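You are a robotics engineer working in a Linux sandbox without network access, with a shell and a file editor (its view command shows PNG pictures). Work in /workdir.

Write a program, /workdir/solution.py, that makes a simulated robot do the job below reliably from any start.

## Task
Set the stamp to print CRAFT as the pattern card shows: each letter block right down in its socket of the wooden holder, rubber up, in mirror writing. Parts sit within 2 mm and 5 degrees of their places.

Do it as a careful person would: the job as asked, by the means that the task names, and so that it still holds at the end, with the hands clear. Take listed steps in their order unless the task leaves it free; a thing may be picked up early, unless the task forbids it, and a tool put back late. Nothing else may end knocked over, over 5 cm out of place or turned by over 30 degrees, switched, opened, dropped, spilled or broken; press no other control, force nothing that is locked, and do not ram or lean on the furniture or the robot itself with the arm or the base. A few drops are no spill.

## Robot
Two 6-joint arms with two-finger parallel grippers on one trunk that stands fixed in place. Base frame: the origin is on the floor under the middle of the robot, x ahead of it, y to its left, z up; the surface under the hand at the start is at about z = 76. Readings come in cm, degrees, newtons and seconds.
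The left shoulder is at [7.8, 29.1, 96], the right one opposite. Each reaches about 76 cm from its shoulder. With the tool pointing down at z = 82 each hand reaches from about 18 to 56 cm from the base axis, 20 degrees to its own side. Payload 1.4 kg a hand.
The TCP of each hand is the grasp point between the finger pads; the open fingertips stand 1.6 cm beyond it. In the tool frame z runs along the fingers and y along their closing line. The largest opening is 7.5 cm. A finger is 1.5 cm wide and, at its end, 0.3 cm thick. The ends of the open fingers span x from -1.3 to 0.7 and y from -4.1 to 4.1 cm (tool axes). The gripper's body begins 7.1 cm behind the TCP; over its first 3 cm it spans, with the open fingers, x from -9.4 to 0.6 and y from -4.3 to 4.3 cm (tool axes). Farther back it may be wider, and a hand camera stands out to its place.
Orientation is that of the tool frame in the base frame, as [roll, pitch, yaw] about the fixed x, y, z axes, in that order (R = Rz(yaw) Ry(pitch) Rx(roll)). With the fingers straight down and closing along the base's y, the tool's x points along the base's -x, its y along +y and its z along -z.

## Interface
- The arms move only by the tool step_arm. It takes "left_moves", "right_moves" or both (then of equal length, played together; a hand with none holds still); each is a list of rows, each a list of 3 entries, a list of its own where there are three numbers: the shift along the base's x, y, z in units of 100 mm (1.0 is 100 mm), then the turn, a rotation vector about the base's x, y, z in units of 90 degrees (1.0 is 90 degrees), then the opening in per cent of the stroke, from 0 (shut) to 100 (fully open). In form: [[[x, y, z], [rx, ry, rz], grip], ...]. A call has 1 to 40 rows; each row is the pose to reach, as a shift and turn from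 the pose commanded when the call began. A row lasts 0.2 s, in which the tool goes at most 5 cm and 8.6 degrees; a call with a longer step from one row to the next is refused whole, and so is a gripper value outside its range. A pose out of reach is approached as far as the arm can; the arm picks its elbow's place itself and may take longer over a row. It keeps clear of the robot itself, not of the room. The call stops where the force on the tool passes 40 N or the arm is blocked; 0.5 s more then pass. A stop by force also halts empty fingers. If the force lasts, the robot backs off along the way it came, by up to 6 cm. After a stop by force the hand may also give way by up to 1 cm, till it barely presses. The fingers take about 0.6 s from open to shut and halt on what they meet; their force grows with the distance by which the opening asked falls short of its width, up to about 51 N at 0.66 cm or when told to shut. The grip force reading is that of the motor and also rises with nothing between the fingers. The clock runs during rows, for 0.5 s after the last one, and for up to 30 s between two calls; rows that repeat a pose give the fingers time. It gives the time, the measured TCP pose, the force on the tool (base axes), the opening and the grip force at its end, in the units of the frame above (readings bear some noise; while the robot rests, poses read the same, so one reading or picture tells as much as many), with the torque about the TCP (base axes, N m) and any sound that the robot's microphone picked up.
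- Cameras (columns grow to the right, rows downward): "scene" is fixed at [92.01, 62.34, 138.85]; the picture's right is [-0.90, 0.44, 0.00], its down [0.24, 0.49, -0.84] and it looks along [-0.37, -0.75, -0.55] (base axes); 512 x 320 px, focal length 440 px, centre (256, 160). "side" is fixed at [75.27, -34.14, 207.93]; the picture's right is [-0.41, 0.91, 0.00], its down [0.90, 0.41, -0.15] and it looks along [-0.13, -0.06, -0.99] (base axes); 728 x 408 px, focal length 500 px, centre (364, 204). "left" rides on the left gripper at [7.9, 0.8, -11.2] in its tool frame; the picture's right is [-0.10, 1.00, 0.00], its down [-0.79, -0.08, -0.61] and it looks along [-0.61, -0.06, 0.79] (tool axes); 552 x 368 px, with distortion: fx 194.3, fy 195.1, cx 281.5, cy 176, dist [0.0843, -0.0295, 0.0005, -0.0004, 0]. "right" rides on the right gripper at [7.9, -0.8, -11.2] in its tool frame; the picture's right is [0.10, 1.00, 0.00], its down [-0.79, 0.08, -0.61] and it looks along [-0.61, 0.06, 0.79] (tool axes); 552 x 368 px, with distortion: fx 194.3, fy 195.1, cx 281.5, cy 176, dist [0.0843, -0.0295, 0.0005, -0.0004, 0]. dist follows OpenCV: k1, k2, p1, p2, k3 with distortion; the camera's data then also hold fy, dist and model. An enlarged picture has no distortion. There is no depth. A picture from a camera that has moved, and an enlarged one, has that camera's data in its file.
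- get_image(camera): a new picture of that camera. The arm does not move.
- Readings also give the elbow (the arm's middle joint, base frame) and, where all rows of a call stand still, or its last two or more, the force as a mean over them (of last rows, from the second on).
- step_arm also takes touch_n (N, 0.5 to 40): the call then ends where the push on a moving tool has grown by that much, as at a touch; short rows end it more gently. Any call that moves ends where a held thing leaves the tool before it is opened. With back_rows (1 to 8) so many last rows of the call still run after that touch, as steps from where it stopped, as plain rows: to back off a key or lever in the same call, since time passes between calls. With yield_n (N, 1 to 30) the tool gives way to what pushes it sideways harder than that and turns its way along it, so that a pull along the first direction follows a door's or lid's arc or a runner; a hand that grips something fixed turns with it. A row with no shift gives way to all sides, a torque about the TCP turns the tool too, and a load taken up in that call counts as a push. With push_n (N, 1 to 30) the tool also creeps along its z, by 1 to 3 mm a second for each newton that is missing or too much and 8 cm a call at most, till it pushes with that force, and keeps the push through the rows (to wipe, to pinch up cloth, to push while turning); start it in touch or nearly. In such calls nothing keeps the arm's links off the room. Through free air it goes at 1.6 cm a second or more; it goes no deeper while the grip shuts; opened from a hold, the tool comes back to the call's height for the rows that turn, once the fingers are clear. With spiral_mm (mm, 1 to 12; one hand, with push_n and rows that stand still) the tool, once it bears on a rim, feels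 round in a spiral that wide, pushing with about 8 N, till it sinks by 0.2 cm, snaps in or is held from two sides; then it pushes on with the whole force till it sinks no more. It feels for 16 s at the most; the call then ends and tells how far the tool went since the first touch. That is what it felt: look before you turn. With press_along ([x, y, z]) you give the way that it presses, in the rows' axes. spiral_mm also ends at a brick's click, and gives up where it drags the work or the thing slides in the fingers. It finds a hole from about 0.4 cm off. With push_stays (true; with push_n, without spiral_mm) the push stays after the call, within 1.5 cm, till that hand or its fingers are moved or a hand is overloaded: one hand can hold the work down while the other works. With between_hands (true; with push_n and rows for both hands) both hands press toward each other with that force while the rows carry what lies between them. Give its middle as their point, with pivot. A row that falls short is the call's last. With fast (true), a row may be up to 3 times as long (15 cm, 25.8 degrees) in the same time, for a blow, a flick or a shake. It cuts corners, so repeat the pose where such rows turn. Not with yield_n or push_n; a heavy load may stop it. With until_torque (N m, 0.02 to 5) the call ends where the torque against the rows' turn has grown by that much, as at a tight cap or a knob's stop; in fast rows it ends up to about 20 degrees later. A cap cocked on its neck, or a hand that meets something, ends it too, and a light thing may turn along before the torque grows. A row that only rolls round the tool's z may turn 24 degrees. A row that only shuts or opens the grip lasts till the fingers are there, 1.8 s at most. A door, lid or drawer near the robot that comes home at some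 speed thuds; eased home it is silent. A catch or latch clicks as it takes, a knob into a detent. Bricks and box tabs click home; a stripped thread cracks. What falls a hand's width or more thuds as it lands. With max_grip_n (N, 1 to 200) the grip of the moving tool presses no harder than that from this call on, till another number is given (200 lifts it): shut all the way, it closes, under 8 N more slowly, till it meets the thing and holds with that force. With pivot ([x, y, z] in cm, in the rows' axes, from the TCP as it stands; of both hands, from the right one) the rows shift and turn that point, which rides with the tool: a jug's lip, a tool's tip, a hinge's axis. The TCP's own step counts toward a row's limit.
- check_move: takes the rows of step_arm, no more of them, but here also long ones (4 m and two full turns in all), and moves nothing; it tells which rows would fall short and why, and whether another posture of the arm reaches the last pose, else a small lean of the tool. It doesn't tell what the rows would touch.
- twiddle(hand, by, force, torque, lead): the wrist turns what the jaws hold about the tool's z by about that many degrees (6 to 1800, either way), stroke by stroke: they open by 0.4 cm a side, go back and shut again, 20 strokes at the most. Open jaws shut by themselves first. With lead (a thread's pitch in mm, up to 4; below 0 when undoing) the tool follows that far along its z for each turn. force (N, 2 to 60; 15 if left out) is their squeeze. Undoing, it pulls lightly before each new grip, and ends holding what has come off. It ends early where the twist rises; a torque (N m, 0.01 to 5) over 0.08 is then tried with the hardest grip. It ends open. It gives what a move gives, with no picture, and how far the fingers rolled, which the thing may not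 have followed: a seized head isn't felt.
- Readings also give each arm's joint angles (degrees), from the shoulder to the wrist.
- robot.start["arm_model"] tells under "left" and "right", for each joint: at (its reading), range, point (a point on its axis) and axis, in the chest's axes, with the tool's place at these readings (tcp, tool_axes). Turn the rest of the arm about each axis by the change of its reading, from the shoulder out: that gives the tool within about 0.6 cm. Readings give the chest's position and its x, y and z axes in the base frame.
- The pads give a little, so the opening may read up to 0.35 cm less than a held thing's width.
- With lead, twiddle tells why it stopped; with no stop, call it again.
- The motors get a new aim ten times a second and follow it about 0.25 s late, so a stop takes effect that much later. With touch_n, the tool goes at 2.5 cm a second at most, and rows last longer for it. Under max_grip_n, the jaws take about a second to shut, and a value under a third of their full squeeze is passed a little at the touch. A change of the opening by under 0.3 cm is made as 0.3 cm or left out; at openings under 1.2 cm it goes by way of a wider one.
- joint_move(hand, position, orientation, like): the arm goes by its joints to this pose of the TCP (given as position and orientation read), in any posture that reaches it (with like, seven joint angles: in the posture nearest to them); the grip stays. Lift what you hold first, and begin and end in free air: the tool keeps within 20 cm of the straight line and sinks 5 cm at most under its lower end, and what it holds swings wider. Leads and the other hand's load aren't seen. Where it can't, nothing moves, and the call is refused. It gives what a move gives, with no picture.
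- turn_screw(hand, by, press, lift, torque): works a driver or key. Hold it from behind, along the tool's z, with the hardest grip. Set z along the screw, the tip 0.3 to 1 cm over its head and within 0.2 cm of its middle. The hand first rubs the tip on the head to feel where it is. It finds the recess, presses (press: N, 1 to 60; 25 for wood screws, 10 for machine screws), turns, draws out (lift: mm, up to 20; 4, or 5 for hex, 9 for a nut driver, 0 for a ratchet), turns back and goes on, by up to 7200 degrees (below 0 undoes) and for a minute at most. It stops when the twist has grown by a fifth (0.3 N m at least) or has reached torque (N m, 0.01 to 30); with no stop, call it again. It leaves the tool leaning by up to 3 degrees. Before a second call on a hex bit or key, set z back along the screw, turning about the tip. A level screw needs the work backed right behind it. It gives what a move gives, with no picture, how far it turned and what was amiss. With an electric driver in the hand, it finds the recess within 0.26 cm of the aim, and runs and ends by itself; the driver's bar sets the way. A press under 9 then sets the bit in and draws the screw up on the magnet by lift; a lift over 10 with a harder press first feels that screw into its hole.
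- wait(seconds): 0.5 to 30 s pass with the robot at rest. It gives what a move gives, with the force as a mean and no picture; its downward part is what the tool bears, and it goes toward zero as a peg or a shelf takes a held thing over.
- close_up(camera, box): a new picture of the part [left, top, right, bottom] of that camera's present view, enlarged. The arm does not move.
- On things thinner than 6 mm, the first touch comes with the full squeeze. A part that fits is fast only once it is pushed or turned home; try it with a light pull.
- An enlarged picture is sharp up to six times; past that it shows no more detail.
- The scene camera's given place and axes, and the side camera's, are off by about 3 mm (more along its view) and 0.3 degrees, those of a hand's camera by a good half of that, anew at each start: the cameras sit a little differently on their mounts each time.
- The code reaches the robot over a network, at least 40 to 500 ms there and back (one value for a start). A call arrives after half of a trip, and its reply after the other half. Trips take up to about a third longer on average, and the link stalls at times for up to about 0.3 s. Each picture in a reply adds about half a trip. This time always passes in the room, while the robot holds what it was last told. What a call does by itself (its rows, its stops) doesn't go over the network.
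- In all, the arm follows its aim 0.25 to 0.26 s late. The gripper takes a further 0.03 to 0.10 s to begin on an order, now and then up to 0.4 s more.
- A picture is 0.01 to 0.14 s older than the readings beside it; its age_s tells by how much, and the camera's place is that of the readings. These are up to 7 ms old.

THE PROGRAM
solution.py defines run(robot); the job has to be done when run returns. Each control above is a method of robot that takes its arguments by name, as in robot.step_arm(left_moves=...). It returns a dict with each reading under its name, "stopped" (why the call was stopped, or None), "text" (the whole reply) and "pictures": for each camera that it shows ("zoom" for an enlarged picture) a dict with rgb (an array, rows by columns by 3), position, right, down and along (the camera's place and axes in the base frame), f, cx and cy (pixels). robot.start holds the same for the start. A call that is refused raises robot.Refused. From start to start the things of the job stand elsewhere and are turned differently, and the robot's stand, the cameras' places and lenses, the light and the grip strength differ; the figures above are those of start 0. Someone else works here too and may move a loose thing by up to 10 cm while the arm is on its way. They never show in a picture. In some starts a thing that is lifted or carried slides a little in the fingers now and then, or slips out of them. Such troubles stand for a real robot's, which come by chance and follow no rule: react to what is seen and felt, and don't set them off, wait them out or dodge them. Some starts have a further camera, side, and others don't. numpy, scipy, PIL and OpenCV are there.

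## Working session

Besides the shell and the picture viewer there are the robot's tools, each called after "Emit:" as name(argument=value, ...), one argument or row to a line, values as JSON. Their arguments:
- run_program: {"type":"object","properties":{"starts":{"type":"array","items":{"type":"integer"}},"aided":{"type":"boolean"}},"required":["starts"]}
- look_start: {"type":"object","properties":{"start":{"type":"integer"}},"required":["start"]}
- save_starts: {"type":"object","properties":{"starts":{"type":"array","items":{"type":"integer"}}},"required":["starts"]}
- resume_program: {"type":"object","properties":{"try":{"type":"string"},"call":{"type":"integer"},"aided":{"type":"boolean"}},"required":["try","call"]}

Start 0 reads:
time: 0.0
left_position: [29.25, 15.96, 100.39]
left_orientation: [-179.4, -0.3, 179.7]
left_ft_force: [-0.4, 0.3, 0.1]
left_wrist_torque: [-0.03, 0.02, 0.01]
left_opening: 7.49
left_grip_force: 0.1
left_joint angles: [26.6, 8.5, 0.0, 90.0, 81.4, 89.3, 26.3]
left_elbow: [11.29, 27.42, 122.11]
right_position: [25.21, -9.91, 100.36]
right_orientation: [179.4, -0.3, -179.4]
right_ft_force: [-0.9, 0.0, 0.7]
right_wrist_torque: [0.02, 0.0, 0.01]
right_opening: 7.49
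right_grip_force: 0.1
right_joint angles: [40.1, 8.4, 0.0, 90.3, 81.2, 89.4, 39.5]
right_elbow: [10.5, -26.19, 122.11]
chest position: [-0.01, -0.01, 96.0]
chest axes: [[1.0, 0.0004, 0.0], [-0.0004, 1.0, 0.0], [0.0, 0.0, 1.0]]
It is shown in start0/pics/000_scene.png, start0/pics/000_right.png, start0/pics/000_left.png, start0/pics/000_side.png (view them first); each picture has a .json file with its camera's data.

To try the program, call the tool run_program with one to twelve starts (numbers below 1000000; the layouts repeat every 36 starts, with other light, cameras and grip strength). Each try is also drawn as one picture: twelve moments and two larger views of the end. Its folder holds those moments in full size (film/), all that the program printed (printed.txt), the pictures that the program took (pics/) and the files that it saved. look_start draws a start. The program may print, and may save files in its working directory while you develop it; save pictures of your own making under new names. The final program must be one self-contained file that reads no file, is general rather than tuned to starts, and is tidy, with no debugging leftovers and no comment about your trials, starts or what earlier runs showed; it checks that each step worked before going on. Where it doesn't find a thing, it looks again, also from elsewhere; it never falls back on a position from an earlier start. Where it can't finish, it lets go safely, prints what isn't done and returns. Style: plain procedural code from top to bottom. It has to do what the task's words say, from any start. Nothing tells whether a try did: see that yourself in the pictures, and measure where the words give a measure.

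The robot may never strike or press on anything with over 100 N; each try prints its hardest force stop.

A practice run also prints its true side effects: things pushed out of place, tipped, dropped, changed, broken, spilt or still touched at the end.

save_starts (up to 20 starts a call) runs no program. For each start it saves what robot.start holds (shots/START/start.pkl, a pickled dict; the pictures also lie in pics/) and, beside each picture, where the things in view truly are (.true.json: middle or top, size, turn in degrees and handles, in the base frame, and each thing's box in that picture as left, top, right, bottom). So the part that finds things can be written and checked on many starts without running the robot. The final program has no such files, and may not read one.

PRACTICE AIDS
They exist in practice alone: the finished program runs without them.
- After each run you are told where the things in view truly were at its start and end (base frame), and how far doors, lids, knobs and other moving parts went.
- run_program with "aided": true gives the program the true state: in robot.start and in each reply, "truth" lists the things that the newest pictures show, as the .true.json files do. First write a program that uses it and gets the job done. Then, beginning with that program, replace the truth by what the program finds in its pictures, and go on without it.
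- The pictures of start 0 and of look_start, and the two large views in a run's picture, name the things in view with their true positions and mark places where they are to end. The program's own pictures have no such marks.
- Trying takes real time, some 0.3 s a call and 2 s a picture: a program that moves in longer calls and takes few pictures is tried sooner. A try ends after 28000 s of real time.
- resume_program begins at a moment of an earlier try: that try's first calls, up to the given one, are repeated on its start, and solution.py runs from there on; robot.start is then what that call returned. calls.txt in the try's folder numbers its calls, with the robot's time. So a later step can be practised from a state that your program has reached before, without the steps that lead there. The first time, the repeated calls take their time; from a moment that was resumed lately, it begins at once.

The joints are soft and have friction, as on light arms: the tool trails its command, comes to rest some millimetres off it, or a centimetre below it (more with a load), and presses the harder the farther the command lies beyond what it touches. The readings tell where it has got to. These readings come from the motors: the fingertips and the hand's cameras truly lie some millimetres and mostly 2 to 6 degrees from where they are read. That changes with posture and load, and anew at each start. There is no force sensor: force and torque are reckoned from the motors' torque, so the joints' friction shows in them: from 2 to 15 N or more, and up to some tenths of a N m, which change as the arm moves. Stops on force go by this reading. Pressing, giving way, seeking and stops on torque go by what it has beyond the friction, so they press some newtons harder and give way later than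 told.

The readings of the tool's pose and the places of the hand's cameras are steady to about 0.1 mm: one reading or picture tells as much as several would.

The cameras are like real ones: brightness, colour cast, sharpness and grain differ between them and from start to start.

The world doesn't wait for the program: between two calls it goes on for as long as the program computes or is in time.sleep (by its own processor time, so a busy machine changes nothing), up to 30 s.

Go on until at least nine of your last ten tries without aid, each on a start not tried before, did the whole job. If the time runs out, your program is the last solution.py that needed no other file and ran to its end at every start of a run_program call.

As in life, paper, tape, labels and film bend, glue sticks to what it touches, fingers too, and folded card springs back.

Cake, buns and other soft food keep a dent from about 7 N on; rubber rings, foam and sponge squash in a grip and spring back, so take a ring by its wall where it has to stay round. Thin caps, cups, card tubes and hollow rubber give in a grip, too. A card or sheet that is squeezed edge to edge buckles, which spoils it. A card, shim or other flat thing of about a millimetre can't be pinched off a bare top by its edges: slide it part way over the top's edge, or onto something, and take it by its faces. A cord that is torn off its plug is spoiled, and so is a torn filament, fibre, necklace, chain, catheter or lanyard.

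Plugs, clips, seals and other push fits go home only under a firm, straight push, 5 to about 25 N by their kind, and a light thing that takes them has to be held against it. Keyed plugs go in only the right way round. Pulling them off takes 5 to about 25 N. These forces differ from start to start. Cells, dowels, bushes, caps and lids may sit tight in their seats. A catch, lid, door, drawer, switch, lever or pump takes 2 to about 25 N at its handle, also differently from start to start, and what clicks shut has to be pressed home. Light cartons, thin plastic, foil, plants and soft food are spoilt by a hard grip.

```bash
cd /workdir; ls -laR . | head -50; cat start0/pics/*.json; nproc; free -g; python3 -c "import cv2, scipy, numpy; print(cv2.__version__, scipy.__version__, numpy.__version__)"
```

```text
.:
total 16
drwxr-xr-x  4 agent agent 4096 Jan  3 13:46 .
drwxr-xr-x 22 root  root  4096 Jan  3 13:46 ..
drwxr-xr-x  2 agent agent 4096 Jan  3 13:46 pics
drwxr-xr-x  3 agent agent 4096 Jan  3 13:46 start0

./pics:
total 8
drwxr-xr-x 2 agent agent 4096 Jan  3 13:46 .
drwxr-xr-x 4 agent agent 4096 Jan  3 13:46 ..

./start0:
total 12
drwxr-xr-x 3 agent agent 4096 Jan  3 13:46 .
drwxr-xr-x 4 agent agent 4096 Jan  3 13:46 ..
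drwxr-xr-x 2 agent agent 4096 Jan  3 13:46 pics

./start0/pics:
total 1312
drwxr-xr-x 2 agent agent   4096 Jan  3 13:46 .
drwxr-xr-x 3 agent agent   4096 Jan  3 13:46 ..
-rw-r--r-- 1 agent agent    277 Jan  1  1970 000_left.json
-rw-r--r-- 1 agent agent 295587 Jan  1  1970 000_left.png
-rw-r--r-- 1 agent agent    275 Jan  1  1970 000_right.json
-rw-r--r-- 1 agent agent 269082 Jan  1  1970 000_right.png
-rw-r--r-- 1 agent agent    193 Jan  1  1970 000_scene.json
-rw-r--r-- 1 agent agent 282700 Jan  1  1970 000_scene.png
-rw-r--r-- 1 agent agent    197 Jan  1  1970 000_side.json
-rw-r--r-- 1 agent agent 460638 Jan  1  1970 000_side.png
{"position": [21.44, 16.85, 111.57], "right": [0.1032, 0.9947, -0.0106], "down": [0.7885, -0.0753, 0.6104], "along": [0.6063, -0.0714, -0.7921], "f": 194.3, "cx": 281.5, "cy": 176.0, "fy": 195.1, "dist": [0.0843, -0.0295, 0.0005, -0.0004, 0], "model": "radial", "age_s": 0.026}{"position": [17.48, -10.93, 111.65], "right": [-0.1074, 0.9942, 0.0108], "down": [0.7886, 0.0786, 0.6098], "along": [0.6055, 0.074, -0.7924], "f": 194.3, "cx": 281.5, "cy": 176.0, "fy": 195.1, "dist": [0.0843, -0.0295, 0.0005, -0.0004, 0], "model": "radial", "age_s": 0.026}{"position": [92.01, 62.34, 138.85], "right": [-0.8968, 0.4423, 0.0], "down": [0.2433, 0.4933, -0.8352], "along": [-0.3694, -0.749, -0.55], "f": 439.6, "cx": 256.0, "cy": 160.0, "age_s": 0.075}{"position": [75.27, -34.14, 207.93], "right": [-0.4122, 0.9111, 0.0], "down": [0.9012, 0.4077, -0.1467], "along": [-0.1337, -0.0605, -0.9892], "f": 499.5, "cx": 364.0, "cy": 204.0, "age_s": 0.077}2
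               total        used        free      shared  buff/cache   available
Mem:               3           0           3           0           0           3
Swap:              0           0           0
4.12.0 1.16.1 2.3.5
```

View /workdir/start0/pics/000_scene.png

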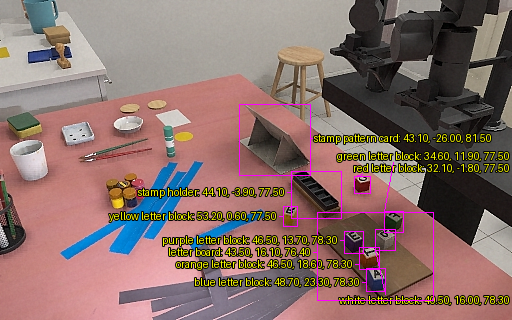

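View /workdir/start0/pics/000_right.png

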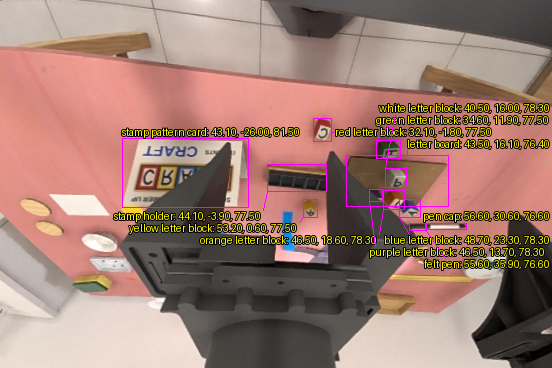

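View /workdir/start0/pics/000_left.png

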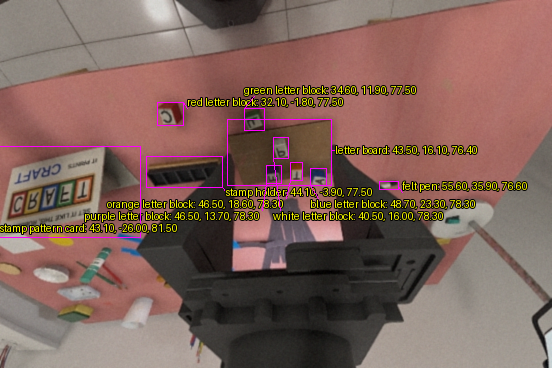

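View /workdir/start0/pics/000_side.png

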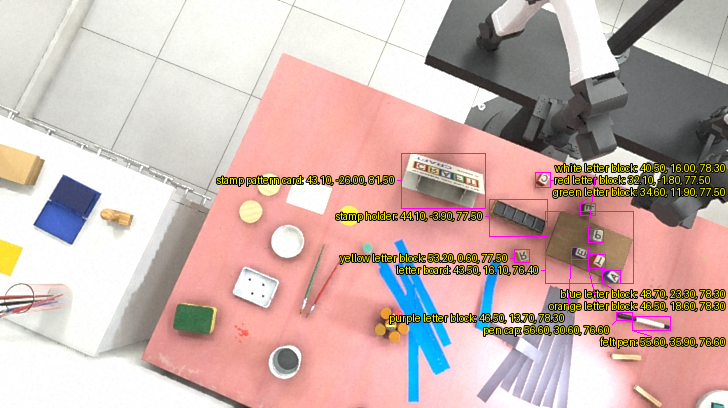

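Emit:
save_starts(
  starts=[0,1,2,3,4,5,6,7,8,9,10,11,12,13,14,15,16,17,18,19],
)

```text
shots/0: start.pkl, pics/000_scene.true.json, pics/000_right.true.json, pics/000_left.true.json, pics/000_side.true.json
shots/1: start.pkl, pics/000_scene.true.json, pics/000_right.true.json, pics/000_left.true.json, pics/000_side.true.json
shots/2: start.pkl, pics/000_scene.true.json, pics/000_right.true.json, pics/000_left.true.json, pics/000_side.true.json
shots/3: start.pkl, pics/000_scene.true.json, pics/000_right.true.json, pics/000_left.true.json, pics/000_side.true.json
shots/4: start.pkl, pics/000_scene.true.json, pics/000_right.true.json, pics/000_left.true.json, pics/000_side.true.json
shots/5: start.pkl, pics/000_scene.true.json, pics/000_right.true.json, pics/000_left.true.json, pics/000_side.true.json
shots/6: start.pkl, pics/000_scene.true.json, pics/000_right.true.json, pics/000_left.true.json, pics/000_side.true.json
shots/7: start.pkl, pics/000_scene.true.json, pics/000_right.true.json, pics/000_left.true.json, pics/000_side.true.json
shots/8: start.pkl, pics/000_scene.true.json, pics/000_right.true.json, pics/000_left.true.json, pics/000_side.true.json
shots/9: start.pkl, pics/000_scene.true.json, pics/000_right.true.json, pics/000_left.true.json, pics/000_side.true.json
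shots/10: start.pkl, pics/000_scene.true.json, pics/000_right.true.json, pics/000_left.true.json, pics/000_side.true.json
shots/11: start.pkl, pics/000_scene.true.json, pics/000_right.true.json, pics/000_left.true.json, pics/000_side.true.json
shots/12: start.pkl, pics/000_scene.true.json, pics/000_right.true.json, pics/000_left.true.json, pics/000_side.true.json
shots/13: start.pkl, pics/000_scene.true.json, pics/000_right.true.json, pics/000_left.true.json, pics/000_side.true.json
shots/14: start.pkl, pics/000_scene.true.json, pics/000_right.true.json, pics/000_left.true.json, pics/000_side.true.json
shots/15: start.pkl, pics/000_scene.true.json, pics/000_right.true.json, pics/000_left.true.json, pics/000_side.true.json
shots/16: start.pkl, pics/000_scene.true.json, pics/000_right.true.json, pics/000_left.true.json, pics/000_side.true.json
shots/17: start.pkl, pics/000_scene.true.json, pics/000_right.true.json, pics/000_left.true.json, pics/000_side.true.json
shots/18: start.pkl, pics/000_scene.true.json, pics/000_right.true.json, pics/000_left.true.json, pics/000_side.true.json
shots/19: start.pkl, pics/000_scene.true.json, pics/000_right.true.json, pics/000_left.true.json, pics/000_side.true.json
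```

Emit:
look_start(
  start=1,
)

```text
time: 0.0
left_position: [29.33, 40.97, 97.73]
left_orientation: [179.8, -1.3, -179.4]
left_ft_force: [0.7, -0.3, 0.1]
left_wrist_torque: [0.01, 0.03, 0.01]
left_opening: 7.5
left_grip_force: 0.0
left_joint angles: [-21.3, 6.7, 0.0, 98.4, 76.0, 90.7, -20.7]
left_elbow: [10.7, 31.8, 122.22]
right_position: [30.46, -24.99, 98.03]
right_orientation: [179.3, 0.0, 179.9]
right_ft_force: [-0.7, -0.6, 0.0]
right_wrist_torque: [0.01, -0.02, -0.01]
right_opening: 7.5
right_grip_force: 0.1
right_joint angles: [9.5, 4.4, 0.0, 100.0, 75.5, 89.3, 9.5]
right_elbow: [9.89, -29.3, 122.31]
chest position: [0.01, -0.0, 96.0]
chest axes: [[1.0, -0.0004, 0.0], [0.0004, 1.0, 0.0], [0.0, 0.0, 1.0]]
pictures: runs/002_start1/pics/000_scene.png, runs/002_start1/pics/000_right.png, runs/002_start1/pics/000_left.png, runs/002_start1/pics/000_side.png
```

```bash
cd /workdir; ls -R shots/0 runs; cat shots/0/pics/000_side.true.json; echo; python3 -c "
import pickle
d=pickle.load(open('shots/0/start.pkl','rb'))
for k,v in d.items():
    if k=='pictures':
        for c,p in v.items(): print(c,{a:(b if a!='rgb' else b.shape) for a,b in p.items()})
    else: print(k,repr(v))
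"
```

```text
runs:
002_start1

runs/002_start1:
pics

runs/002_start1/pics:
000_left.json
000_left.png
000_right.json
000_right.png
000_scene.json
000_scene.png
000_side.json
000_side.png

shots/0:
pics
start.pkl

shots/0/pics:
000_left.json
000_left.png
000_left.true.json
000_right.json
000_right.png
000_right.true.json
000_scene.json
000_scene.png
000_scene.true.json
000_side.json
000_side.png
000_side.true.json
{"time_s": 0.0, "things": [{"name": "stamp holder", "centre": [44.1, -3.9, 77.5], "size": [14.6, 4.4, 3.1], "yaw": -89.0, "tilt": 0, "foot_top_z": [76.0, 79.1], "box": [489, 199, 547, 236]}, {"name": "red letter block", "centre": [32.1, -1.8, 77.5], "size": [2.2, 2.8, 3.1], "yaw": 83.0, "tilt": 0, "foot_top_z": [76.0, 79.1], "box": [535, 172, 550, 187]}, {"name": "yellow letter block", "centre": [53.2, 0.6, 77.5], "size": [2.2, 2.8, 3.1], "yaw": -49.0, "tilt": 0, "foot_top_z": [76.0, 79.1], "box": [514, 249, 529, 262]}, {"name": "blue letter block", "centre": [48.7, 23.3, 78.3], "size": [2.2, 2.8, 3.1], "yaw": 163.0, "tilt": 0, "foot_top_z": [76.8, 79.9], "box": [602, 270, 620, 283]}, {"name": "green letter block", "centre": [34.6, 11.9, 77.5], "size": [2.2, 2.8, 3.1], "yaw": -167.0, "tilt": 0, "foot_top_z": [76.0, 79.1], "box": [580, 203, 595, 215]}, {"name": "orange letter block", "centre": [46.5, 18.6, 78.3], "size": [2.2, 2.8, 3.1], "yaw": -96.0, "tilt": 0, "foot_top_z": [76.8, 79.9], "box": [588, 254, 605, 268]}, {"name": "white letter block", "centre": [40.5, 16.0, 78.3], "size": [2.2, 2.8, 3.1], "yaw": -82.0, "tilt": 0, "foot_top_z": [76.8, 79.9], "box": [588, 229, 603, 242]}, {"name": "letter board", "centre": [43.5, 16.1, 76.4], "size": [20.0, 12.5, 0.8], "yaw": -88.0, "tilt": 0, "foot_top_z": [76.0, 76.8], "box": [545, 211, 633, 283]}, {"name": "purple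 letter block", "centre": [46.5, 13.7, 78.3], "size": [2.2, 2.8, 3.1], "yaw": 2.0, "tilt": 0, "foot_top_z": [76.8, 79.9], "box": [571, 247, 588, 259]}, {"name": "stamp pattern card", "centre": [43.1, -26.0, 81.5], "size": [20.0, 9.6, 11.1], "yaw": -83.0, "tilt": 0, "foot_top_z": [76.0, 87.1], "box": [401, 153, 485, 208]}, {"name": "pen cap", "centre": [56.6, 30.6, 76.6], "size": [1.3, 1.5, 3.6], "yaw": -169.0, "tilt": 90, "foot_top_z": [75.6, 77.6], "box": [616, 312, 632, 320]}, {"name": "felt pen", "centre": [55.6, 35.9, 76.6], "size": [1.2, 1.2, 12.5], "yaw": -169.0, "tilt": 90, "foot_top_z": [75.8, 77.5], "box": [632, 316, 670, 330]}]}
stopped None
text 'time: 0.0\nleft_position: [29.25, 15.96, 100.39]\nleft_orientation: [-179.4, -0.3, 179.7]\nleft_ft_force: [-0.4, 0.3, 0.1]\nleft_wrist_torque: [-0.03, 0.02, 0.01]\nleft_opening: 7.49\nleft_grip_force: 0.1\nleft_joint angles: [26.6, 8.5, 0.0, 90.0, 81.4, 89.3, 26.3]\nleft_elbow: [11.29, 27.42, 122.11]\nright_position: [25.21, -9.91, 100.36]\nright_orientation: [179.4, -0.3, -179.4]\nright_ft_force: [-0.9, 0.0, 0.7]\nright_wrist_torque: [0.02, 0.0, 0.01]\nright_opening: 7.49\nright_grip_force: 0.1\nright_joint angles: [40.1, 8.4, 0.0, 90.3, 81.2, 89.4, 39.5]\nright_elbow: [10.5, -26.19, 122.11]\nchest position: [-0.01, -0.01, 96.0]\nchest axes: [[1.0, 0.0004, 0.0], [-0.0004, 1.0, 0.0], [0.0, 0.0, 1.0]]'
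time 0.0
left_position [29.25, 15.96, 100.39]
left_orientation [-179.4, -0.3, 179.7]
left_ft_force [-0.4, 0.3, 0.1]
left_wrist_torque [-0.03, 0.02, 0.01]
left_opening 7.49
left_grip_force 0.1
left_joint angles [26.6, 8.5, 0.0, 90.0, 81.4, 89.3, 26.3]
left_elbow [11.29, 27.42, 122.11]
right_position [25.21, -9.91, 100.36]
right_orientation [179.4, -0.3, -179.4]
right_ft_force [-0.9, 0.0, 0.7]
right_wrist_torque [0.02, 0.0, 0.01]
right_opening 7.49
right_grip_force 0.1
right_joint angles [40.1, 8.4, 0.0, 90.3, 81.2, 89.4, 39.5]
right_elbow [10.5, -26.19, 122.11]
chest position [-0.01, -0.01, 96.0]
chest axes [[1.0, 0.0004, 0.0], [-0.0004, 1.0, 0.0], [0.0, 0.0, 1.0]]
scene {'position': array([ 92.01,  62.34, 138.85]), 'right': array([-0.8968,  0.4423,  0.    ]), 'down': array([ 0.2433,  0.4933, -0.8352]), 'along': array([-0.3694, -0.749 , -0.55  ]), 'f': 439.6, 'cx': 256.0, 'cy': 160.0, 'age_s': 0.075, 'rgb': (320, 512, 3)}
right {'position': array([ 17.48, -10.93, 111.65]), 'right': array([-0.1074,  0.9942,  0.0108]), 'down': array([0.7886, 0.0786, 0.6098]), 'along': array([ 0.6055,  0.074 , -0.7924]), 'f': 194.3, 'cx': 281.5, 'cy': 176.0, 'fy': 195.1, 'dist': array([ 0.0843, -0.0295,  0.0005, -0.0004,  0.    ]), 'model': 'radial', 'age_s': 0.026, 'rgb': (368, 552, 3)}
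left {'position': array([ 21.44,  16.85, 111.57]), 'right': array([ 0.1032,  0.9947, -0.0106]), 'down': array([ 0.7885, -0.0753,  0.6104]), 'along': array([ 0.6063, -0.0714, -0.7921]), 'f': 194.3, 'cx': 281.5, 'cy': 176.0, 'fy': 195.1, 'dist': array([ 0.0843, -0.0295,  0.0005, -0.0004,  0.    ]), 'model': 'radial', 'age_s': 0.026, 'rgb': (368, 552, 3)}
side {'position': array([ 75.27, -34.14, 207.93]), 'right': array([-0.4122,  0.9111,  0.    ]), 'down': array([ 0.9012,  0.4077, -0.1467]), 'along': array([-0.1337, -0.0605, -0.9892]), 'f': 499.5, 'cx': 364.0, 'cy': 204.0, 'age_s': 0.077, 'rgb': (408, 728, 3)}
arm_model {'left': {'at': [26.6, 8.52, 0.0, 90.01, 81.45, 89.33, 26.28], 'range': [[-148.0, 173.0], [-88.0, 118.0], [0.0, 0.0], [2.0, 175.0], [-88.0, 88.0], [2.0, 178.0], [-118.0, 118.0]], 'point': [[6.0, 30.0, -4.09], [7.79, 29.1, 0.0], [7.79, 29.1, 0.0], [11.28, 27.35, 26.11], [33.74, 16.1, 28.41], [37.28, 14.33, 21.01], [33.73, 16.07, 17.48]], 'axis': [[0.0, 0.0, -1.0], [0.4478, 0.8941, 0.0], [0.0, 0.0, 0.0], [0.4478, 0.8941, 0.0], [0.4478, 0.8941, 0.0], [0.8941, -0.4478, 0.0005], [0.0048, 0.0107, 0.9999]], 'slides': [False, False, False, False, False, False, False], 'tcp': [29.27, 15.95, 4.4], 'tool_axes': [[-1.0, 0.0057, 0.0047], [0.0056, 0.9999, -0.0107], [-0.0048, -0.0107, -0.9999]]}, 'right': {'at': [40.1, 8.38, 0.0, 90.25, 81.24, 89.36, 39.51], 'range': [[-148.0, 173.0], [-88.0, 118.0], [0.0, 0.0], [2.0, 175.0], [-88.0, 88.0], [2.0, 178.0], [-118.0, 118.0]], 'point': [[6.0, -30.0, -4.09], [7.53, -28.71, 0.0], [7.53, -28.71, 0.0], [10.47, -26.23, 26.12], [29.69, -10.05, 28.37], [32.73, -7.5, 20.98], [29.69, -10.01, 17.44]], 'axis': [[0.0, 0.0, 1.0], [-0.6441, 0.765, 0.0], [0.0, 0.0, 0.0], [-0.6441, 0.765, 0.0], [-0.6441, 0.765, 0.0], [-0.765, -0.6441, -0.0022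], [-0.0055, 0.0099, -0.9999]], 'slides': [False, False, False, False, False, False, False], 'tcp': [25.21, -9.92, 4.37], 'tool_axes': [[-0.9999, -0.0103, 0.0054], [-0.0102, 0.9999, 0.01], [-0.0055, 0.0099, -0.9999]]}}
```

Emit:
save_starts(
  starts=[20,21,22,23,24,25,26,27,28,29,30,31,32,33,34,35],
)

```text
shots/20: start.pkl, pics/000_scene.true.json, pics/000_right.true.json, pics/000_left.true.json, pics/000_side.true.json
shots/21: start.pkl, pics/000_scene.true.json, pics/000_right.true.json, pics/000_left.true.json, pics/000_side.true.json
shots/22: start.pkl, pics/000_scene.true.json, pics/000_right.true.json, pics/000_left.true.json, pics/000_side.true.json
shots/23: start.pkl, pics/000_scene.true.json, pics/000_right.true.json, pics/000_left.true.json, pics/000_side.true.json
shots/24: start.pkl, pics/000_scene.true.json, pics/000_right.true.json, pics/000_left.true.json, pics/000_side.true.json
shots/25: start.pkl, pics/000_scene.true.json, pics/000_right.true.json, pics/000_left.true.json, pics/000_side.true.json
shots/26: start.pkl, pics/000_scene.true.json, pics/000_right.true.json, pics/000_left.true.json, pics/000_side.true.json
shots/27: start.pkl, pics/000_scene.true.json, pics/000_right.true.json, pics/000_left.true.json, pics/000_side.true.json
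shots/28: start.pkl, pics/000_scene.true.json, pics/000_right.true.json, pics/000_left.true.json, pics/000_side.true.json
shots/29: start.pkl, pics/000_scene.true.json, pics/000_right.true.json, pics/000_left.true.json, pics/000_side.true.json
shots/30: start.pkl, pics/000_scene.true.json, pics/000_right.true.json, pics/000_left.true.json, pics/000_side.true.json
shots/31: start.pkl, pics/000_scene.true.json, pics/000_right.true.json, pics/000_left.true.json, pics/000_side.true.json
shots/32: start.pkl, pics/000_scene.true.json, pics/000_right.true.json, pics/000_left.true.json, pics/000_side.true.json
shots/33: start.pkl, pics/000_scene.true.json, pics/000_right.true.json, pics/000_left.true.json, pics/000_side.true.json
shots/34: start.pkl, pics/000_scene.true.json, pics/000_right.true.json, pics/000_left.true.json, pics/000_side.true.json
shots/35: start.pkl, pics/000_scene.true.json, pics/000_right.true.json, pics/000_left.true.json, pics/000_side.true.json
```

```bash
cd /workdir; mkdir -p tools out; cat > tools/truth.py <<'E'
import json,glob,pickle,numpy as np
def truth(s):
    T={}
    for f in sorted(glob.glob(f'/workdir/shots/{s}/pics/*.true.json')):
        for t in json.load(open(f))['things']:
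            T.setdefault(t['name'],t)
    return T
def start(s): return pickle.load(open(f'/workdir/shots/{s}/start.pkl','rb'))
E
python3 - <<'E'
import sys; sys.path.insert(0,'tools')
from truth import *
for s in range(36):
    T=truth(s); d=start(s)
    print('==',s,list(d['pictures']),d['left_position'],d['right_position'],d['chest position'], 'scene',d['pictures']['scene']['position'],d['pictures']['scene']['rgb'].shape,d['pictures']['scene']['f'], d['pictures']['left']['rgb'].shape,d['pictures']['left']['f'])
    for n,t in T.items(): print('   ',n,t['centre'],t['size'],t['yaw'],t['tilt'])
E
```

```text
== 0 ['scene', 'right', 'left', 'side'] [29.25, 15.96, 100.39] [25.21, -9.91, 100.36] [-0.01, -0.01, 96.0] scene [ 92.01  62.34 138.85] (320, 512, 3) 439.6 (368, 552, 3) 194.3
    stamp holder [44.1, -3.9, 77.5] [14.6, 4.4, 3.1] -89.0 0
    red letter block [32.1, -1.8, 77.5] [2.2, 2.8, 3.1] 83.0 0
    yellow letter block [53.2, 0.6, 77.5] [2.2, 2.8, 3.1] -49.0 0
    blue letter block [48.7, 23.3, 78.3] [2.2, 2.8, 3.1] 163.0 0
    green letter block [34.6, 11.9, 77.5] [2.2, 2.8, 3.1] -167.0 0
    orange letter block [46.5, 18.6, 78.3] [2.2, 2.8, 3.1] -96.0 0
    white letter block [40.5, 16.0, 78.3] [2.2, 2.8, 3.1] -82.0 0
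    letter board [43.5, 16.1, 76.4] [20.0, 12.5, 0.8] -88.0 0
    purple letter block [46.5, 13.7, 78.3] [2.2, 2.8, 3.1] 2.0 0
    stamp pattern card [43.1, -26.0, 81.5] [20.0, 9.6, 11.1] -83.0 0
    pen cap [56.6, 30.6, 76.6] [1.3, 1.5, 3.6] -169.0 90
    felt pen [55.6, 35.9, 76.6] [1.2, 1.2, 12.5] -169.0 90
== 1 ['scene', 'right', 'left', 'side'] [29.33, 40.97, 97.73] [30.46, -24.99, 98.03] [0.01, -0.0, 96.0] scene [ 61.07 117.29 144.88] (320, 512, 3) 439.6 (368, 552, 3) 194.3
    stamp holder [50.4, -19.9, 77.5] [14.6, 4.4, 3.1] -117.0 0
    red letter block [38.7, -7.3, 77.5] [2.2, 2.8, 3.1] -99.0 0
    yellow letter block [62.2, -16.3, 77.5] [2.2, 2.8, 3.1] -95.0 0
    blue letter block [68.0, 8.6, 77.5] [2.2, 2.8, 3.1] -10.0 0
    green letter block [38.5, 6.9, 77.5] [2.2, 2.8, 3.1] 25.0 0
    orange letter block [51.8, 2.9, 78.3] [2.2, 2.8, 3.1] -101.0 0
    stamp pattern card [47.7, -44.5, 81.5] [20.0, 9.6, 11.1] -96.0 0
    white letter block [45.6, 0.8, 78.3] [2.2, 2.8, 3.1] -87.0 0
    purple letter block [51.4, -2.0, 78.3] [2.2, 2.8, 3.1] -3.0 0
    letter board [48.6, 0.6, 76.4] [20.0, 12.5, 0.8] -93.0 0
    felt pen [62.3, 19.4, 76.6] [1.2, 1.2, 12.5] -174.0 90
== 2 ['scene', 'right', 'left', 'side'] [28.56, 42.35, 97.27] [29.1, -16.24, 101.68] [-0.0, -0.01, 96.01] scene [  97.2  -128.55  165.53] (320, 512, 3) 264.4 (368, 552, 3) 194.3
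    stamp holder [38.7, -12.2, 77.5] [14.6, 4.4, 3.1] -85.0 0
    red letter block [31.3, -0.9, 78.3] [2.2, 2.8, 3.1] 162.0 0
    yellow letter block [49.2, -17.8, 77.5] [2.2, 2.8, 3.1] 172.0 0
    blue letter block [56.4, 14.2, 77.5] [2.2, 2.8, 3.1] -53.0 0
    green letter block [36.4, 13.3, 78.3] [2.2, 2.8, 3.1] 169.0 0
    orange letter block [42.0, 10.0, 78.3] [2.2, 2.8, 3.1] -106.0 0
    stamp pattern card [39.8, -38.7, 81.5] [20.0, 9.6, 11.1] -95.0 0
    purple letter block [41.1, 5.1, 78.3] [2.2, 2.8, 3.1] -8.0 0
    white letter block [35.6, 8.4, 78.3] [2.2, 2.8, 3.1] -92.0 0
    felt pen [52.2, 26.3, 76.6] [1.2, 1.2, 12.5] -172.0 90
    letter board [38.6, 8.0, 76.4] [20.0, 12.5, 0.8] -98.0 0
    pen cap [53.1, 20.9, 76.6] [1.3, 1.5, 3.6] -172.0 90Traceback (most recent call last):
  File "<stdin>", line 6, in <module>
KeyError: 'size'
```

```bash
cd /workdir; python3 - <<'E'
import sys; sys.path.insert(0,'tools')
from truth import *
for s in range(36):
    T=truth(s); d=start(s)
    print('==',s,len(d['pictures']),d['left_position'],d['right_position'], 'scene',d['pictures']['scene']['position'],d['pictures']['scene']['rgb'].shape[:2],d['pictures']['scene']['f'], d['pictures']['left']['rgb'].shape[:2],d['pictures']['left']['f'])
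    o=[]
    for n,t in sorted(T.items()):
        if 'centre' in t and ('block' in n or 'holder' in n or 'card' in n):
            o.append(f"{n.replace(' letter block','').replace('stamp ','')[:6]} {t['centre'][0]:.0f},{t['centre'][1]:.0f},{t['centre'][2]-77.5:.1f} y{t['yaw']:.0f}"+(f" t{t['tilt']}" if t['tilt'] else ''))
        elif 'centre' not in t: o.append(str(t)[:150])
    print('   ',' | '.join(o))
E
```

```text
== 0 4 [29.25, 15.96, 100.39] [25.21, -9.91, 100.36] scene [ 92.01  62.34 138.85] (320, 512) 439.6 (368, 552) 194.3
    blue 49,23,0.8 y163 | green 35,12,0.0 y-167 | orange 46,19,0.8 y-96 | purple 46,14,0.8 y2 | red 32,-2,0.0 y83 | holder 44,-4,0.0 y-89 | patter 43,-26,4.0 y-83 | white 40,16,0.8 y-82 | yellow 53,1,0.0 y-49
== 1 4 [29.33, 40.97, 97.73] [30.46, -24.99, 98.03] scene [ 61.07 117.29 144.88] (320, 512) 439.6 (368, 552) 194.3
    blue 68,9,0.0 y-10 | green 38,7,0.0 y25 | orange 52,3,0.8 y-101 | purple 51,-2,0.8 y-3 | red 39,-7,0.0 y-99 | holder 50,-20,0.0 y-117 | patter 48,-44,4.0 y-96 | white 46,1,0.8 y-87 | yellow 62,-16,0.0 y-95
== 2 4 [28.56, 42.35, 97.27] [29.1, -16.24, 101.68] scene [  97.2  -128.55  165.53] (320, 512) 264.4 (368, 552) 194.3
    blue 56,14,0.0 y-53 | green 36,13,0.8 y169 | orange 42,10,0.8 y-106 | purple 41,5,0.8 y-8 | red 31,-1,0.8 y162 | holder 39,-12,0.0 y-85 | patter 40,-39,4.0 y-95 | white 36,8,0.8 y-92 | yellow 49,-18,0.0 y172
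== 3 4 [28.87, 42.43, 97.94] [33.14, -21.35, 98.13] scene [ 72.49 120.08 145.14] (320, 512) 439.6 (368, 552) 194.3
    blue 55,18,-0.1 y-13 t90 | green 36,9,0.0 y-50 | orange 50,8,0.8 y-111 | purple 49,3,0.8 y-13 | red 38,-11,0.0 y-5 | holder 46,-15,0.0 y-99 | patter 42,-36,4.0 y-119 | white 44,7,0.8 y-97 | yellow 60,-12,0.0 y-105
== 4 4 [30.17, 39.17, 100.19] [35.15, -26.98, 98.16] scene [ 40.22  90.88 113.53] (320, 512) 439.6 (368, 552) 194.3
    blue 42,9,0.8 y-89 | green 28,4,0.0 y120 | orange 42,4,0.8 y-101 | purple 42,-1,0.8 y-3 | red 26,-19,0.0 y120 | holder 36,-20,0.0 y-100 | patter 40,-41,4.0 y-111 | white 36,2,0.8 y-87 | yellow 46,-12,0.0 y82
== 5 4 [29.58, 15.42, 98.08] [29.6, -15.15, 98.17] scene [ 61.88  78.88 142.72] (320, 512) 439.4 (368, 552) 194.3
    blue 61,18,0.0 y-111 | green 40,26,0.0 y146 | orange 46,14,0.8 y-100 | purple 46,9,0.8 y-2 | red 42,5,0.8 y62 | holder 46,-12,0.0 y-105 | patter 47,-35,4.0 y-109 | white 40,11,0.8 y-86 | yellow 64,0,0.0 y65
== 6 4 [27.5, 44.44, 97.92] [30.25, -13.66, 98.06] scene [ -75.36 -101.78  155.32] (320, 512) 429.0 (368, 552) 194.3
    blue 56,16,0.5 y41 t19 | green 51,19,0.0 y-33 | orange 55,7,0.8 y-95 | purple 55,2,0.8 y3 | red 42,-18,0.0 y18 | holder 52,-17,0.0 y-89 | patter 54,-38,4.0 y-107 | white 49,4,0.8 y-81 | yellow 65,-4,0.0 y125
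== 7 4 [30.18, 14.48, 101.6] [31.43, -10.38, 98.14] scene [ 43.79  74.77 116.04] (320, 512) 406.7 (368, 552) 194.3
    blue 42,25,0.8 y-12 | green 38,20,0.8 y163 | orange 47,18,0.8 y-97 | purple 46,13,0.8 y1 | red 29,-2,0.0 y-142 | holder 46,-6,0.0 y-87 | patter 41,-31,4.0 y-79 | white 41,16,0.8 y-83 | yellow 53,-3,0.0 y-122
== 8 4 [25.38, 47.16, 101.54] [25.91, -7.87, 98.16] scene [ 31.34  97.5  114.84] (320, 512) 439.6 (368, 552) 194.3
    blue 52,28,0.0 y144 | green 32,20,0.0 y53 | orange 48,17,0.8 y-100 | purple 48,12,0.8 y-2 | red 45,6,0.8 y-49 | holder 45,-8,0.0 y-77 | patter 46,-28,4.0 y-125 | white 42,15,0.8 y-86 | yellow 54,5,0.0 y-10
== 9 4 [25.58, 47.09, 97.75] [26.4, -7.44, 98.07] scene [  2.39   1.22 149.43] (320, 512) 213.8 (368, 552) 194.3
    blue 67,24,0.0 y-36 | green 38,23,-0.1 y-75 t90 | orange 49,17,0.8 y-96 | purple 49,12,0.8 y2 | red 38,6,-0.4 y-169 t90 | holder 51,-8,0.0 y-66 | patter 46,-29,4.0 y-132 | white 43,14,0.8 y-82 | yellow 71,2,0.0 y164
== 10 4 [31.09, 11.55, 98.22] [25.02, -10.57, 101.5] scene [ 59.74 111.22 158.77] (320, 512) 439.6 (368, 552) 194.3
    blue 30,11,0.0 y108 | green 39,23,0.0 y-126 | orange 45,10,0.8 y-93 | purple 45,5,0.8 y5 | red 33,-14,0.0 y-112 | holder 44,-14,0.0 y-70 | patter 49,-38,4.0 y-118 | white 39,7,0.8 y-79 | yellow 50,1,0.4 y-98 t22
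== 11 4 [28.65, 42.81, 97.91] [28.96, -16.6, 98.1] scene [  2.33   0.46 149.26] (320, 512) 208.4 (368, 552) 194.3
    blue 61,17,0.0 y-134 | green 37,-4,0.0 y24 | orange 53,11,0.8 y-94 | purple 53,6,0.8 y4 | red 47,-1,0.8 y-117 | holder 52,-15,0.0 y-50 | patter 59,-34,4.0 y-78 | white 47,8,0.8 y-80 | yellow 59,1,0.4 y-116 t17
== 12 4 [29.08, 41.57, 97.95] [28.37, -17.46, 101.49] scene [ 47.39  88.92 131.48] (320, 512) 439.6 (368, 552) 194.3
    blue 58,14,-0.1 y-178 t90 | green 41,2,0.0 y3 | orange 57,4,0.8 y-103 | purple 56,-0,0.8 y-5 | red 43,-11,0.0 y-176 | holder 53,-19,0.0 y-93 | patter 58,-41,4.0 y-122 | white 51,3,0.8 y-89 | yellow 58,-7,0.8 y-100
== 13 4 [30.25, 14.2, 98.21] [25.59, -9.53, 100.51] scene [  35.88 -150.13  134.82] (320, 512) 414.4 (368, 552) 194.3
    blue 64,21,0.0 y-28 | green 38,12,0.0 y133 | orange 54,17,0.8 y-98 | purple 54,12,0.8 y0 | red 43,1,0.0 y155 | holder 51,-9,0.0 y-93 | patter 52,-32,4.0 y-124 | white 48,15,0.8 y-84 | yellow 50,7,0.8 y-160
== 14 4 [27.92, 43.47, 97.82] [29.27, -15.75, 98.1] scene [1.4300e+00 3.0000e-02 1.4837e+02] (320, 512) 197.4 (368, 552) 194.3
    blue 54,7,0.0 y27 | green 41,15,0.8 y68 | orange 47,8,0.8 y-102 | purple 46,3,0.8 y-4 | red 39,-6,-0.4 y47 t90 | holder 42,-17,0.0 y-89 | patter 44,-36,4.0 y-95 | white 41,6,0.8 y-88 | yellow 45,-3,0.8 y19
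== 15 4 [29.01, 41.49, 97.91] [36.18, -21.81, 98.13] scene [ 73.75  88.25 124.02] (320, 512) 439.6 (368, 552) 194.3
    blue 58,13,0.0 y100 | green 46,15,0.0 y-153 | orange 53,-0,0.8 y-102 | purple 53,-5,0.8 y-4 | red 38,-9,0.0 y-43 | holder 51,-24,0.0 y-109 | patter 49,-48,4.0 y-131 | white 47,-2,0.8 y-88 | yellow 50,-10,0.8 y140
== 16 4 [29.14, 41.83, 97.75] [31.2, -24.08, 101.44] scene [ 88.1   -9.9  217.43] (320, 512) 361.8 (368, 552) 194.3
    blue 60,6,0.0 y-134 | green 49,15,0.0 y-91 | orange 51,2,0.8 y-101 | purple 51,-3,0.8 y-3 | red 33,-8,0.0 y-35 | holder 50,-22,0.0 y-84 | patter 47,-44,4.0 y-113 | white 45,-0,0.8 y-87 | yellow 48,-13,-0.4 y139 t90
== 17 4 [25.09, 47.63, 97.81] [26.39, -7.38, 98.1] scene [  2.25   0.64 149.18] (320, 512) 248.0 (368, 552) 194.3
    blue 54,23,0.8 y-81 | green 38,22,0.0 y-104 | orange 54,18,0.8 y-93 | purple 54,13,0.8 y5 | red 42,2,0.0 y155 | holder 52,-6,0.0 y-104 | patter 58,-31,4.0 y-67 | white 48,15,0.8 y-79 | yellow 51,6,0.8 y-65
== 18 4 [26.95, 4.75, 98.25] [27.79, -27.86, 98.04] scene [  13.32 -167.19  119.09] (320, 512) 416.0 (368, 552) 194.3
    blue 30,7,0.0 y67 | green 42,13,0.0 y111 | orange 45,-3,0.8 y-110 | purple 44,-8,0.8 y-12 | red 36,-8,0.8 y42 | holder 42,-27,0.0 y-98 | patter 41,-48,4.0 y-107 | white 39,-4,0.8 y-96 | yellow 55,-15,0.0 y97
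== 19 4 [28.83, 41.79, 100.34] [30.29, -25.16, 98.03] scene [  2.24  -1.01 149.22] (320, 512) 237.9 (368, 552) 194.3
    blue 52,12,0.0 y145 | green 38,9,0.8 y-176 | orange 44,7,0.8 y-91 | purple 45,2,0.8 y7 | red 48,-8,-0.1 y6 t90 | holder 46,-19,0.0 y-89 | patter 48,-41,4.0 y-91 | white 39,4,0.8 y-77 | yellow 60,-10,0.0 y-111
== 20 4 [30.41, 13.39, 100.9] [31.17, -11.99, 98.12] scene [  2.46   0.56 149.41] (320, 512) 251.8 (368, 552) 194.3
    blue 63,19,0.0 y-68 | green 45,20,0.8 y96 | orange 46,14,0.8 y-108 | purple 45,9,0.8 y-10 | red 37,7,0.8 y143 | holder 43,-10,0.0 y-112 | patter 35,-34,4.0 y-124 | white 40,13,0.8 y-94 | yellow 60,-4,0.0 y-139
== 21 4 [29.62, 40.21, 97.89] [30.75, -24.7, 100.82] scene [ 48.89 120.25 137.39] (320, 512) 439.6 (368, 552) 194.3
    blue 56,7,0.0 y171 | green 37,12,-0.1 y-19 t90 | orange 44,1,0.8 y-108 | purple 43,-4,0.8 y-10 | red 30,-8,-0.4 y119 t90 | holder 39,-22,0.0 y-104 | patter 37,-46,4.0 y-129 | white 38,-0,0.8 y-94 | yellow 42,-10,0.8 y-59
== 22 4 [29.64, 40.46, 97.95] [30.75, -24.72, 101.03] scene [ 73.03 -11.96 221.05] (320, 512) 387.4 (368, 552) 194.3
    blue 52,5,0.0 y-72 | green 39,8,0.8 y162 | orange 42,3,0.8 y-96 | purple 42,-2,0.8 y2 | red 32,-16,0.0 y-163 | holder 41,-23,0.0 y-88 | patter 38,-44,4.0 y-112 | white 36,0,0.8 y-82 | yellow 61,-12,0.0 y44
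== 23 4 [29.18, 42.23, 100.28] [33.19, -26.83, 101.35] scene [  66.77 -161.58  125.93] (320, 512) 437.7 (368, 552) 194.3
    blue 52,11,0.8 y-168 | green 36,14,0.0 y-18 | orange 50,5,0.8 y-104 | purple 49,0,0.8 y-6 | red 33,-4,0.0 y57 | holder 41,-18,0.0 y-92 | patter 41,-41,4.0 y-74 | white 43,3,0.8 y-90 | yellow 53,-11,0.0 y91
== 24 4 [31.9, 10.4, 98.19] [28.0, -18.01, 100.59] scene [  45.29 -160.75  126.39] (320, 512) 439.6 (368, 552) 194.3
    blue 44,22,0.0 y-136 | green 28,9,0.0 y-122 | orange 43,10,0.8 y-101 | purple 43,5,0.8 y-3 | red 29,-3,0.0 y173 | holder 41,-14,0.0 y-94 | patter 39,-38,4.0 y-109 | white 37,8,0.8 y-87 | yellow 50,-7,0.0 y-24
== 25 4 [30.59, 38.0, 98.1] [29.7, -25.8, 98.04] scene [  -3.49 -147.23  134.23] (320, 512) 381.3 (368, 552) 194.3
    blue 53,13,0.0 y-38 | green 25,-4,0.0 y29 | orange 39,7,0.8 y-88 | purple 40,3,0.8 y10 | red 37,-4,0.8 y-160 | holder 35,-18,0.0 y-90 | patter 43,-39,4.0 y-139 | white 33,4,0.8 y-74 | yellow 42,-11,0.0 y-48
== 26 4 [29.78, 40.67, 97.79] [33.22, -29.63, 98.13] scene [ -31.04 -175.63  130.09] (320, 512) 439.6 (368, 552) 194.3
    blue 56,2,-0.4 y99 t90 | green 41,7,0.8 y42 | orange 50,0,0.8 y-98 | purple 50,-5,0.8 y0 | red 36,-11,0.0 y-107 | holder 49,-23,0.0 y-60 | patter 45,-48,4.0 y-142 | white 44,-2,0.8 y-84 | yellow 64,-14,0.0 y131
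== 27 4 [26.8, 5.23, 98.28] [31.72, -23.42, 102.94] scene [  96.22 -159.58  119.35] (320, 512) 439.6 (368, 552) 194.3
    blue 52,11,0.8 y-73 | green 37,-8,0.0 y111 | orange 55,3,0.8 y-102 | purple 54,-1,0.8 y-4 | red 43,-16,0.0 y-84 | holder 53,-20,0.0 y-93 | patter 51,-43,4.0 y-98 | white 48,2,0.8 y-88 | yellow 67,-8,0.0 y-71
== 28 4 [28.44, 42.99, 97.84] [28.18, -17.97, 101.08] scene [  46.62 -160.94  120.25] (320, 512) 439.6 (368, 552) 194.3
    blue 50,22,0.0 y-126 | green 31,10,0.0 y98 | orange 46,10,0.8 y-101 | purple 46,5,0.8 y-3 | red 49,-11,0.0 y-59 | holder 40,-13,0.0 y-89 | patter 43,-36,4.0 y-109 | white 40,8,0.8 y-87 | yellow 55,-9,0.0 y-178
== 29 4 [28.42, 42.87, 97.72] [29.42, -15.57, 98.09] scene [ 64.12  90.56 122.39] (320, 512) 439.6 (368, 552) 194.3
    blue 52,17,0.0 y96 | green 39,15,0.4 y17 t23 | orange 48,6,0.8 y-100 | purple 47,1,0.8 y-2 | red 33,1,0.0 y163 | holder 48,-19,0.0 y-103 | patter 45,-41,4.0 y-115 | white 42,4,0.8 y-86 | yellow 50,-6,0.8 y-139
== 30 4 [31.05, 36.78, 97.9] [29.22, -26.51, 100.58] scene [  16.9  -161.55  134.68] (320, 512) 436.9 (368, 552) 194.3
    blue 39,5,0.8 y-84 | green 27,-8,0.0 y-114 | orange 40,0,0.8 y-96 | purple 40,-5,0.8 y2 | red 32,-23,0.0 y-103 | holder 42,-24,0.0 y-102 | patter 39,-48,4.0 y-136 | white 34,-2,0.8 y-82 | yellow 51,-14,0.0 y59
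== 31 4 [28.63, 42.68, 101.66] [31.66, -23.58, 98.12] scene [  29.11 -158.71  129.55] (320, 512) 405.3 (368, 552) 194.3
    blue 52,21,0.0 y-27 | green 39,2,0.0 y63 | orange 54,7,0.8 y-100 | purple 54,2,0.8 y-2 | red 42,-14,0.0 y114 | holder 53,-15,0.0 y-68 | patter 48,-37,4.0 y-127 | white 48,5,0.8 y-86 | yellow 68,-7,0.0 y-161
== 32 4 [30.06, 14.6, 98.17] [29.61, -15.39, 98.07] scene [ 74.41 -25.82 214.39] (320, 512) 377.9 (368, 552) 194.3
    blue 61,17,0.0 y129 | green 40,22,0.0 y124 | orange 48,11,0.8 y-97 | purple 48,6,0.8 y1 | red 37,-1,0.5 y134 t19 | holder 43,-14,0.0 y-91 | patter 47,-37,4.0 y-102 | white 42,8,0.8 y-83 | yellow 46,0,0.8 y99
== 33 4 [27.23, 2.58, 98.31] [30.9, -24.44, 98.09] scene [ 96.28  51.83 133.04] (320, 512) 439.6 (368, 552) 194.3
    blue 46,16,0.4 y20 t24 | green 34,7,0.0 y137 | orange 47,7,0.8 y-105 | purple 46,2,0.8 y-7 | red 32,-12,0.0 y139 | holder 43,-17,0.0 y-81 | patter 36,-40,4.0 y-99 | white 41,5,0.8 y-91 | yellow 51,-12,0.0 y-101
== 34 4 [28.93, 42.66, 101.11] [33.79, -20.3, 98.08] scene [ 35.88  88.89 128.84] (320, 512) 439.6 (368, 552) 194.3
    blue 55,17,0.0 y-10 | green 44,12,0.8 y25 | orange 50,4,0.8 y-99 | purple 50,-1,0.8 y-1 | red 34,4,0.0 y-18 | holder 52,-19,0.0 y-103 | patter 49,-40,4.0 y-123 | white 44,2,0.8 y-85 | yellow 45,-7,0.8 y-176
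== 35 4 [30.0, 39.63, 98.18] [31.79, -23.33, 98.08] scene [ 64.04  83.38 135.95] (320, 512) 439.6 (368, 552) 194.3
    blue 62,0,0.0 y-31 | green 36,10,0.0 y-81 | orange 51,-2,0.8 y-100 | purple 51,-7,0.8 y-2 | red 34,-12,0.0 y-91 | holder 50,-27,0.0 y-103 | patter 50,-50,4.0 y-72 | white 45,-5,0.8 y-86 | yellow 61,-16,0.0 y-173
```

```bash
cd /workdir; python3 - <<'E'
import sys; sys.path.insert(0,'tools')
from truth import *
import cv2
d=start(0)
for c in ['right','left']:
    im=d['pictures'][c]['rgb']
    cv2.imwrite(f'out/s0_{c}.png',cv2.resize(im[:,:,::-1],None,fx=2.5,fy=2.5,interpolation=cv2.INTER_CUBIC))
im=d['pictures']['side']['rgb'][130:310,390:660]
cv2.imwrite(f'out/s0_side.png',cv2.resize(im[:,:,::-1],None,fx=5,fy=5,interpolation=cv2.INTER_CUBIC))
E
```

```text
(no output)
```

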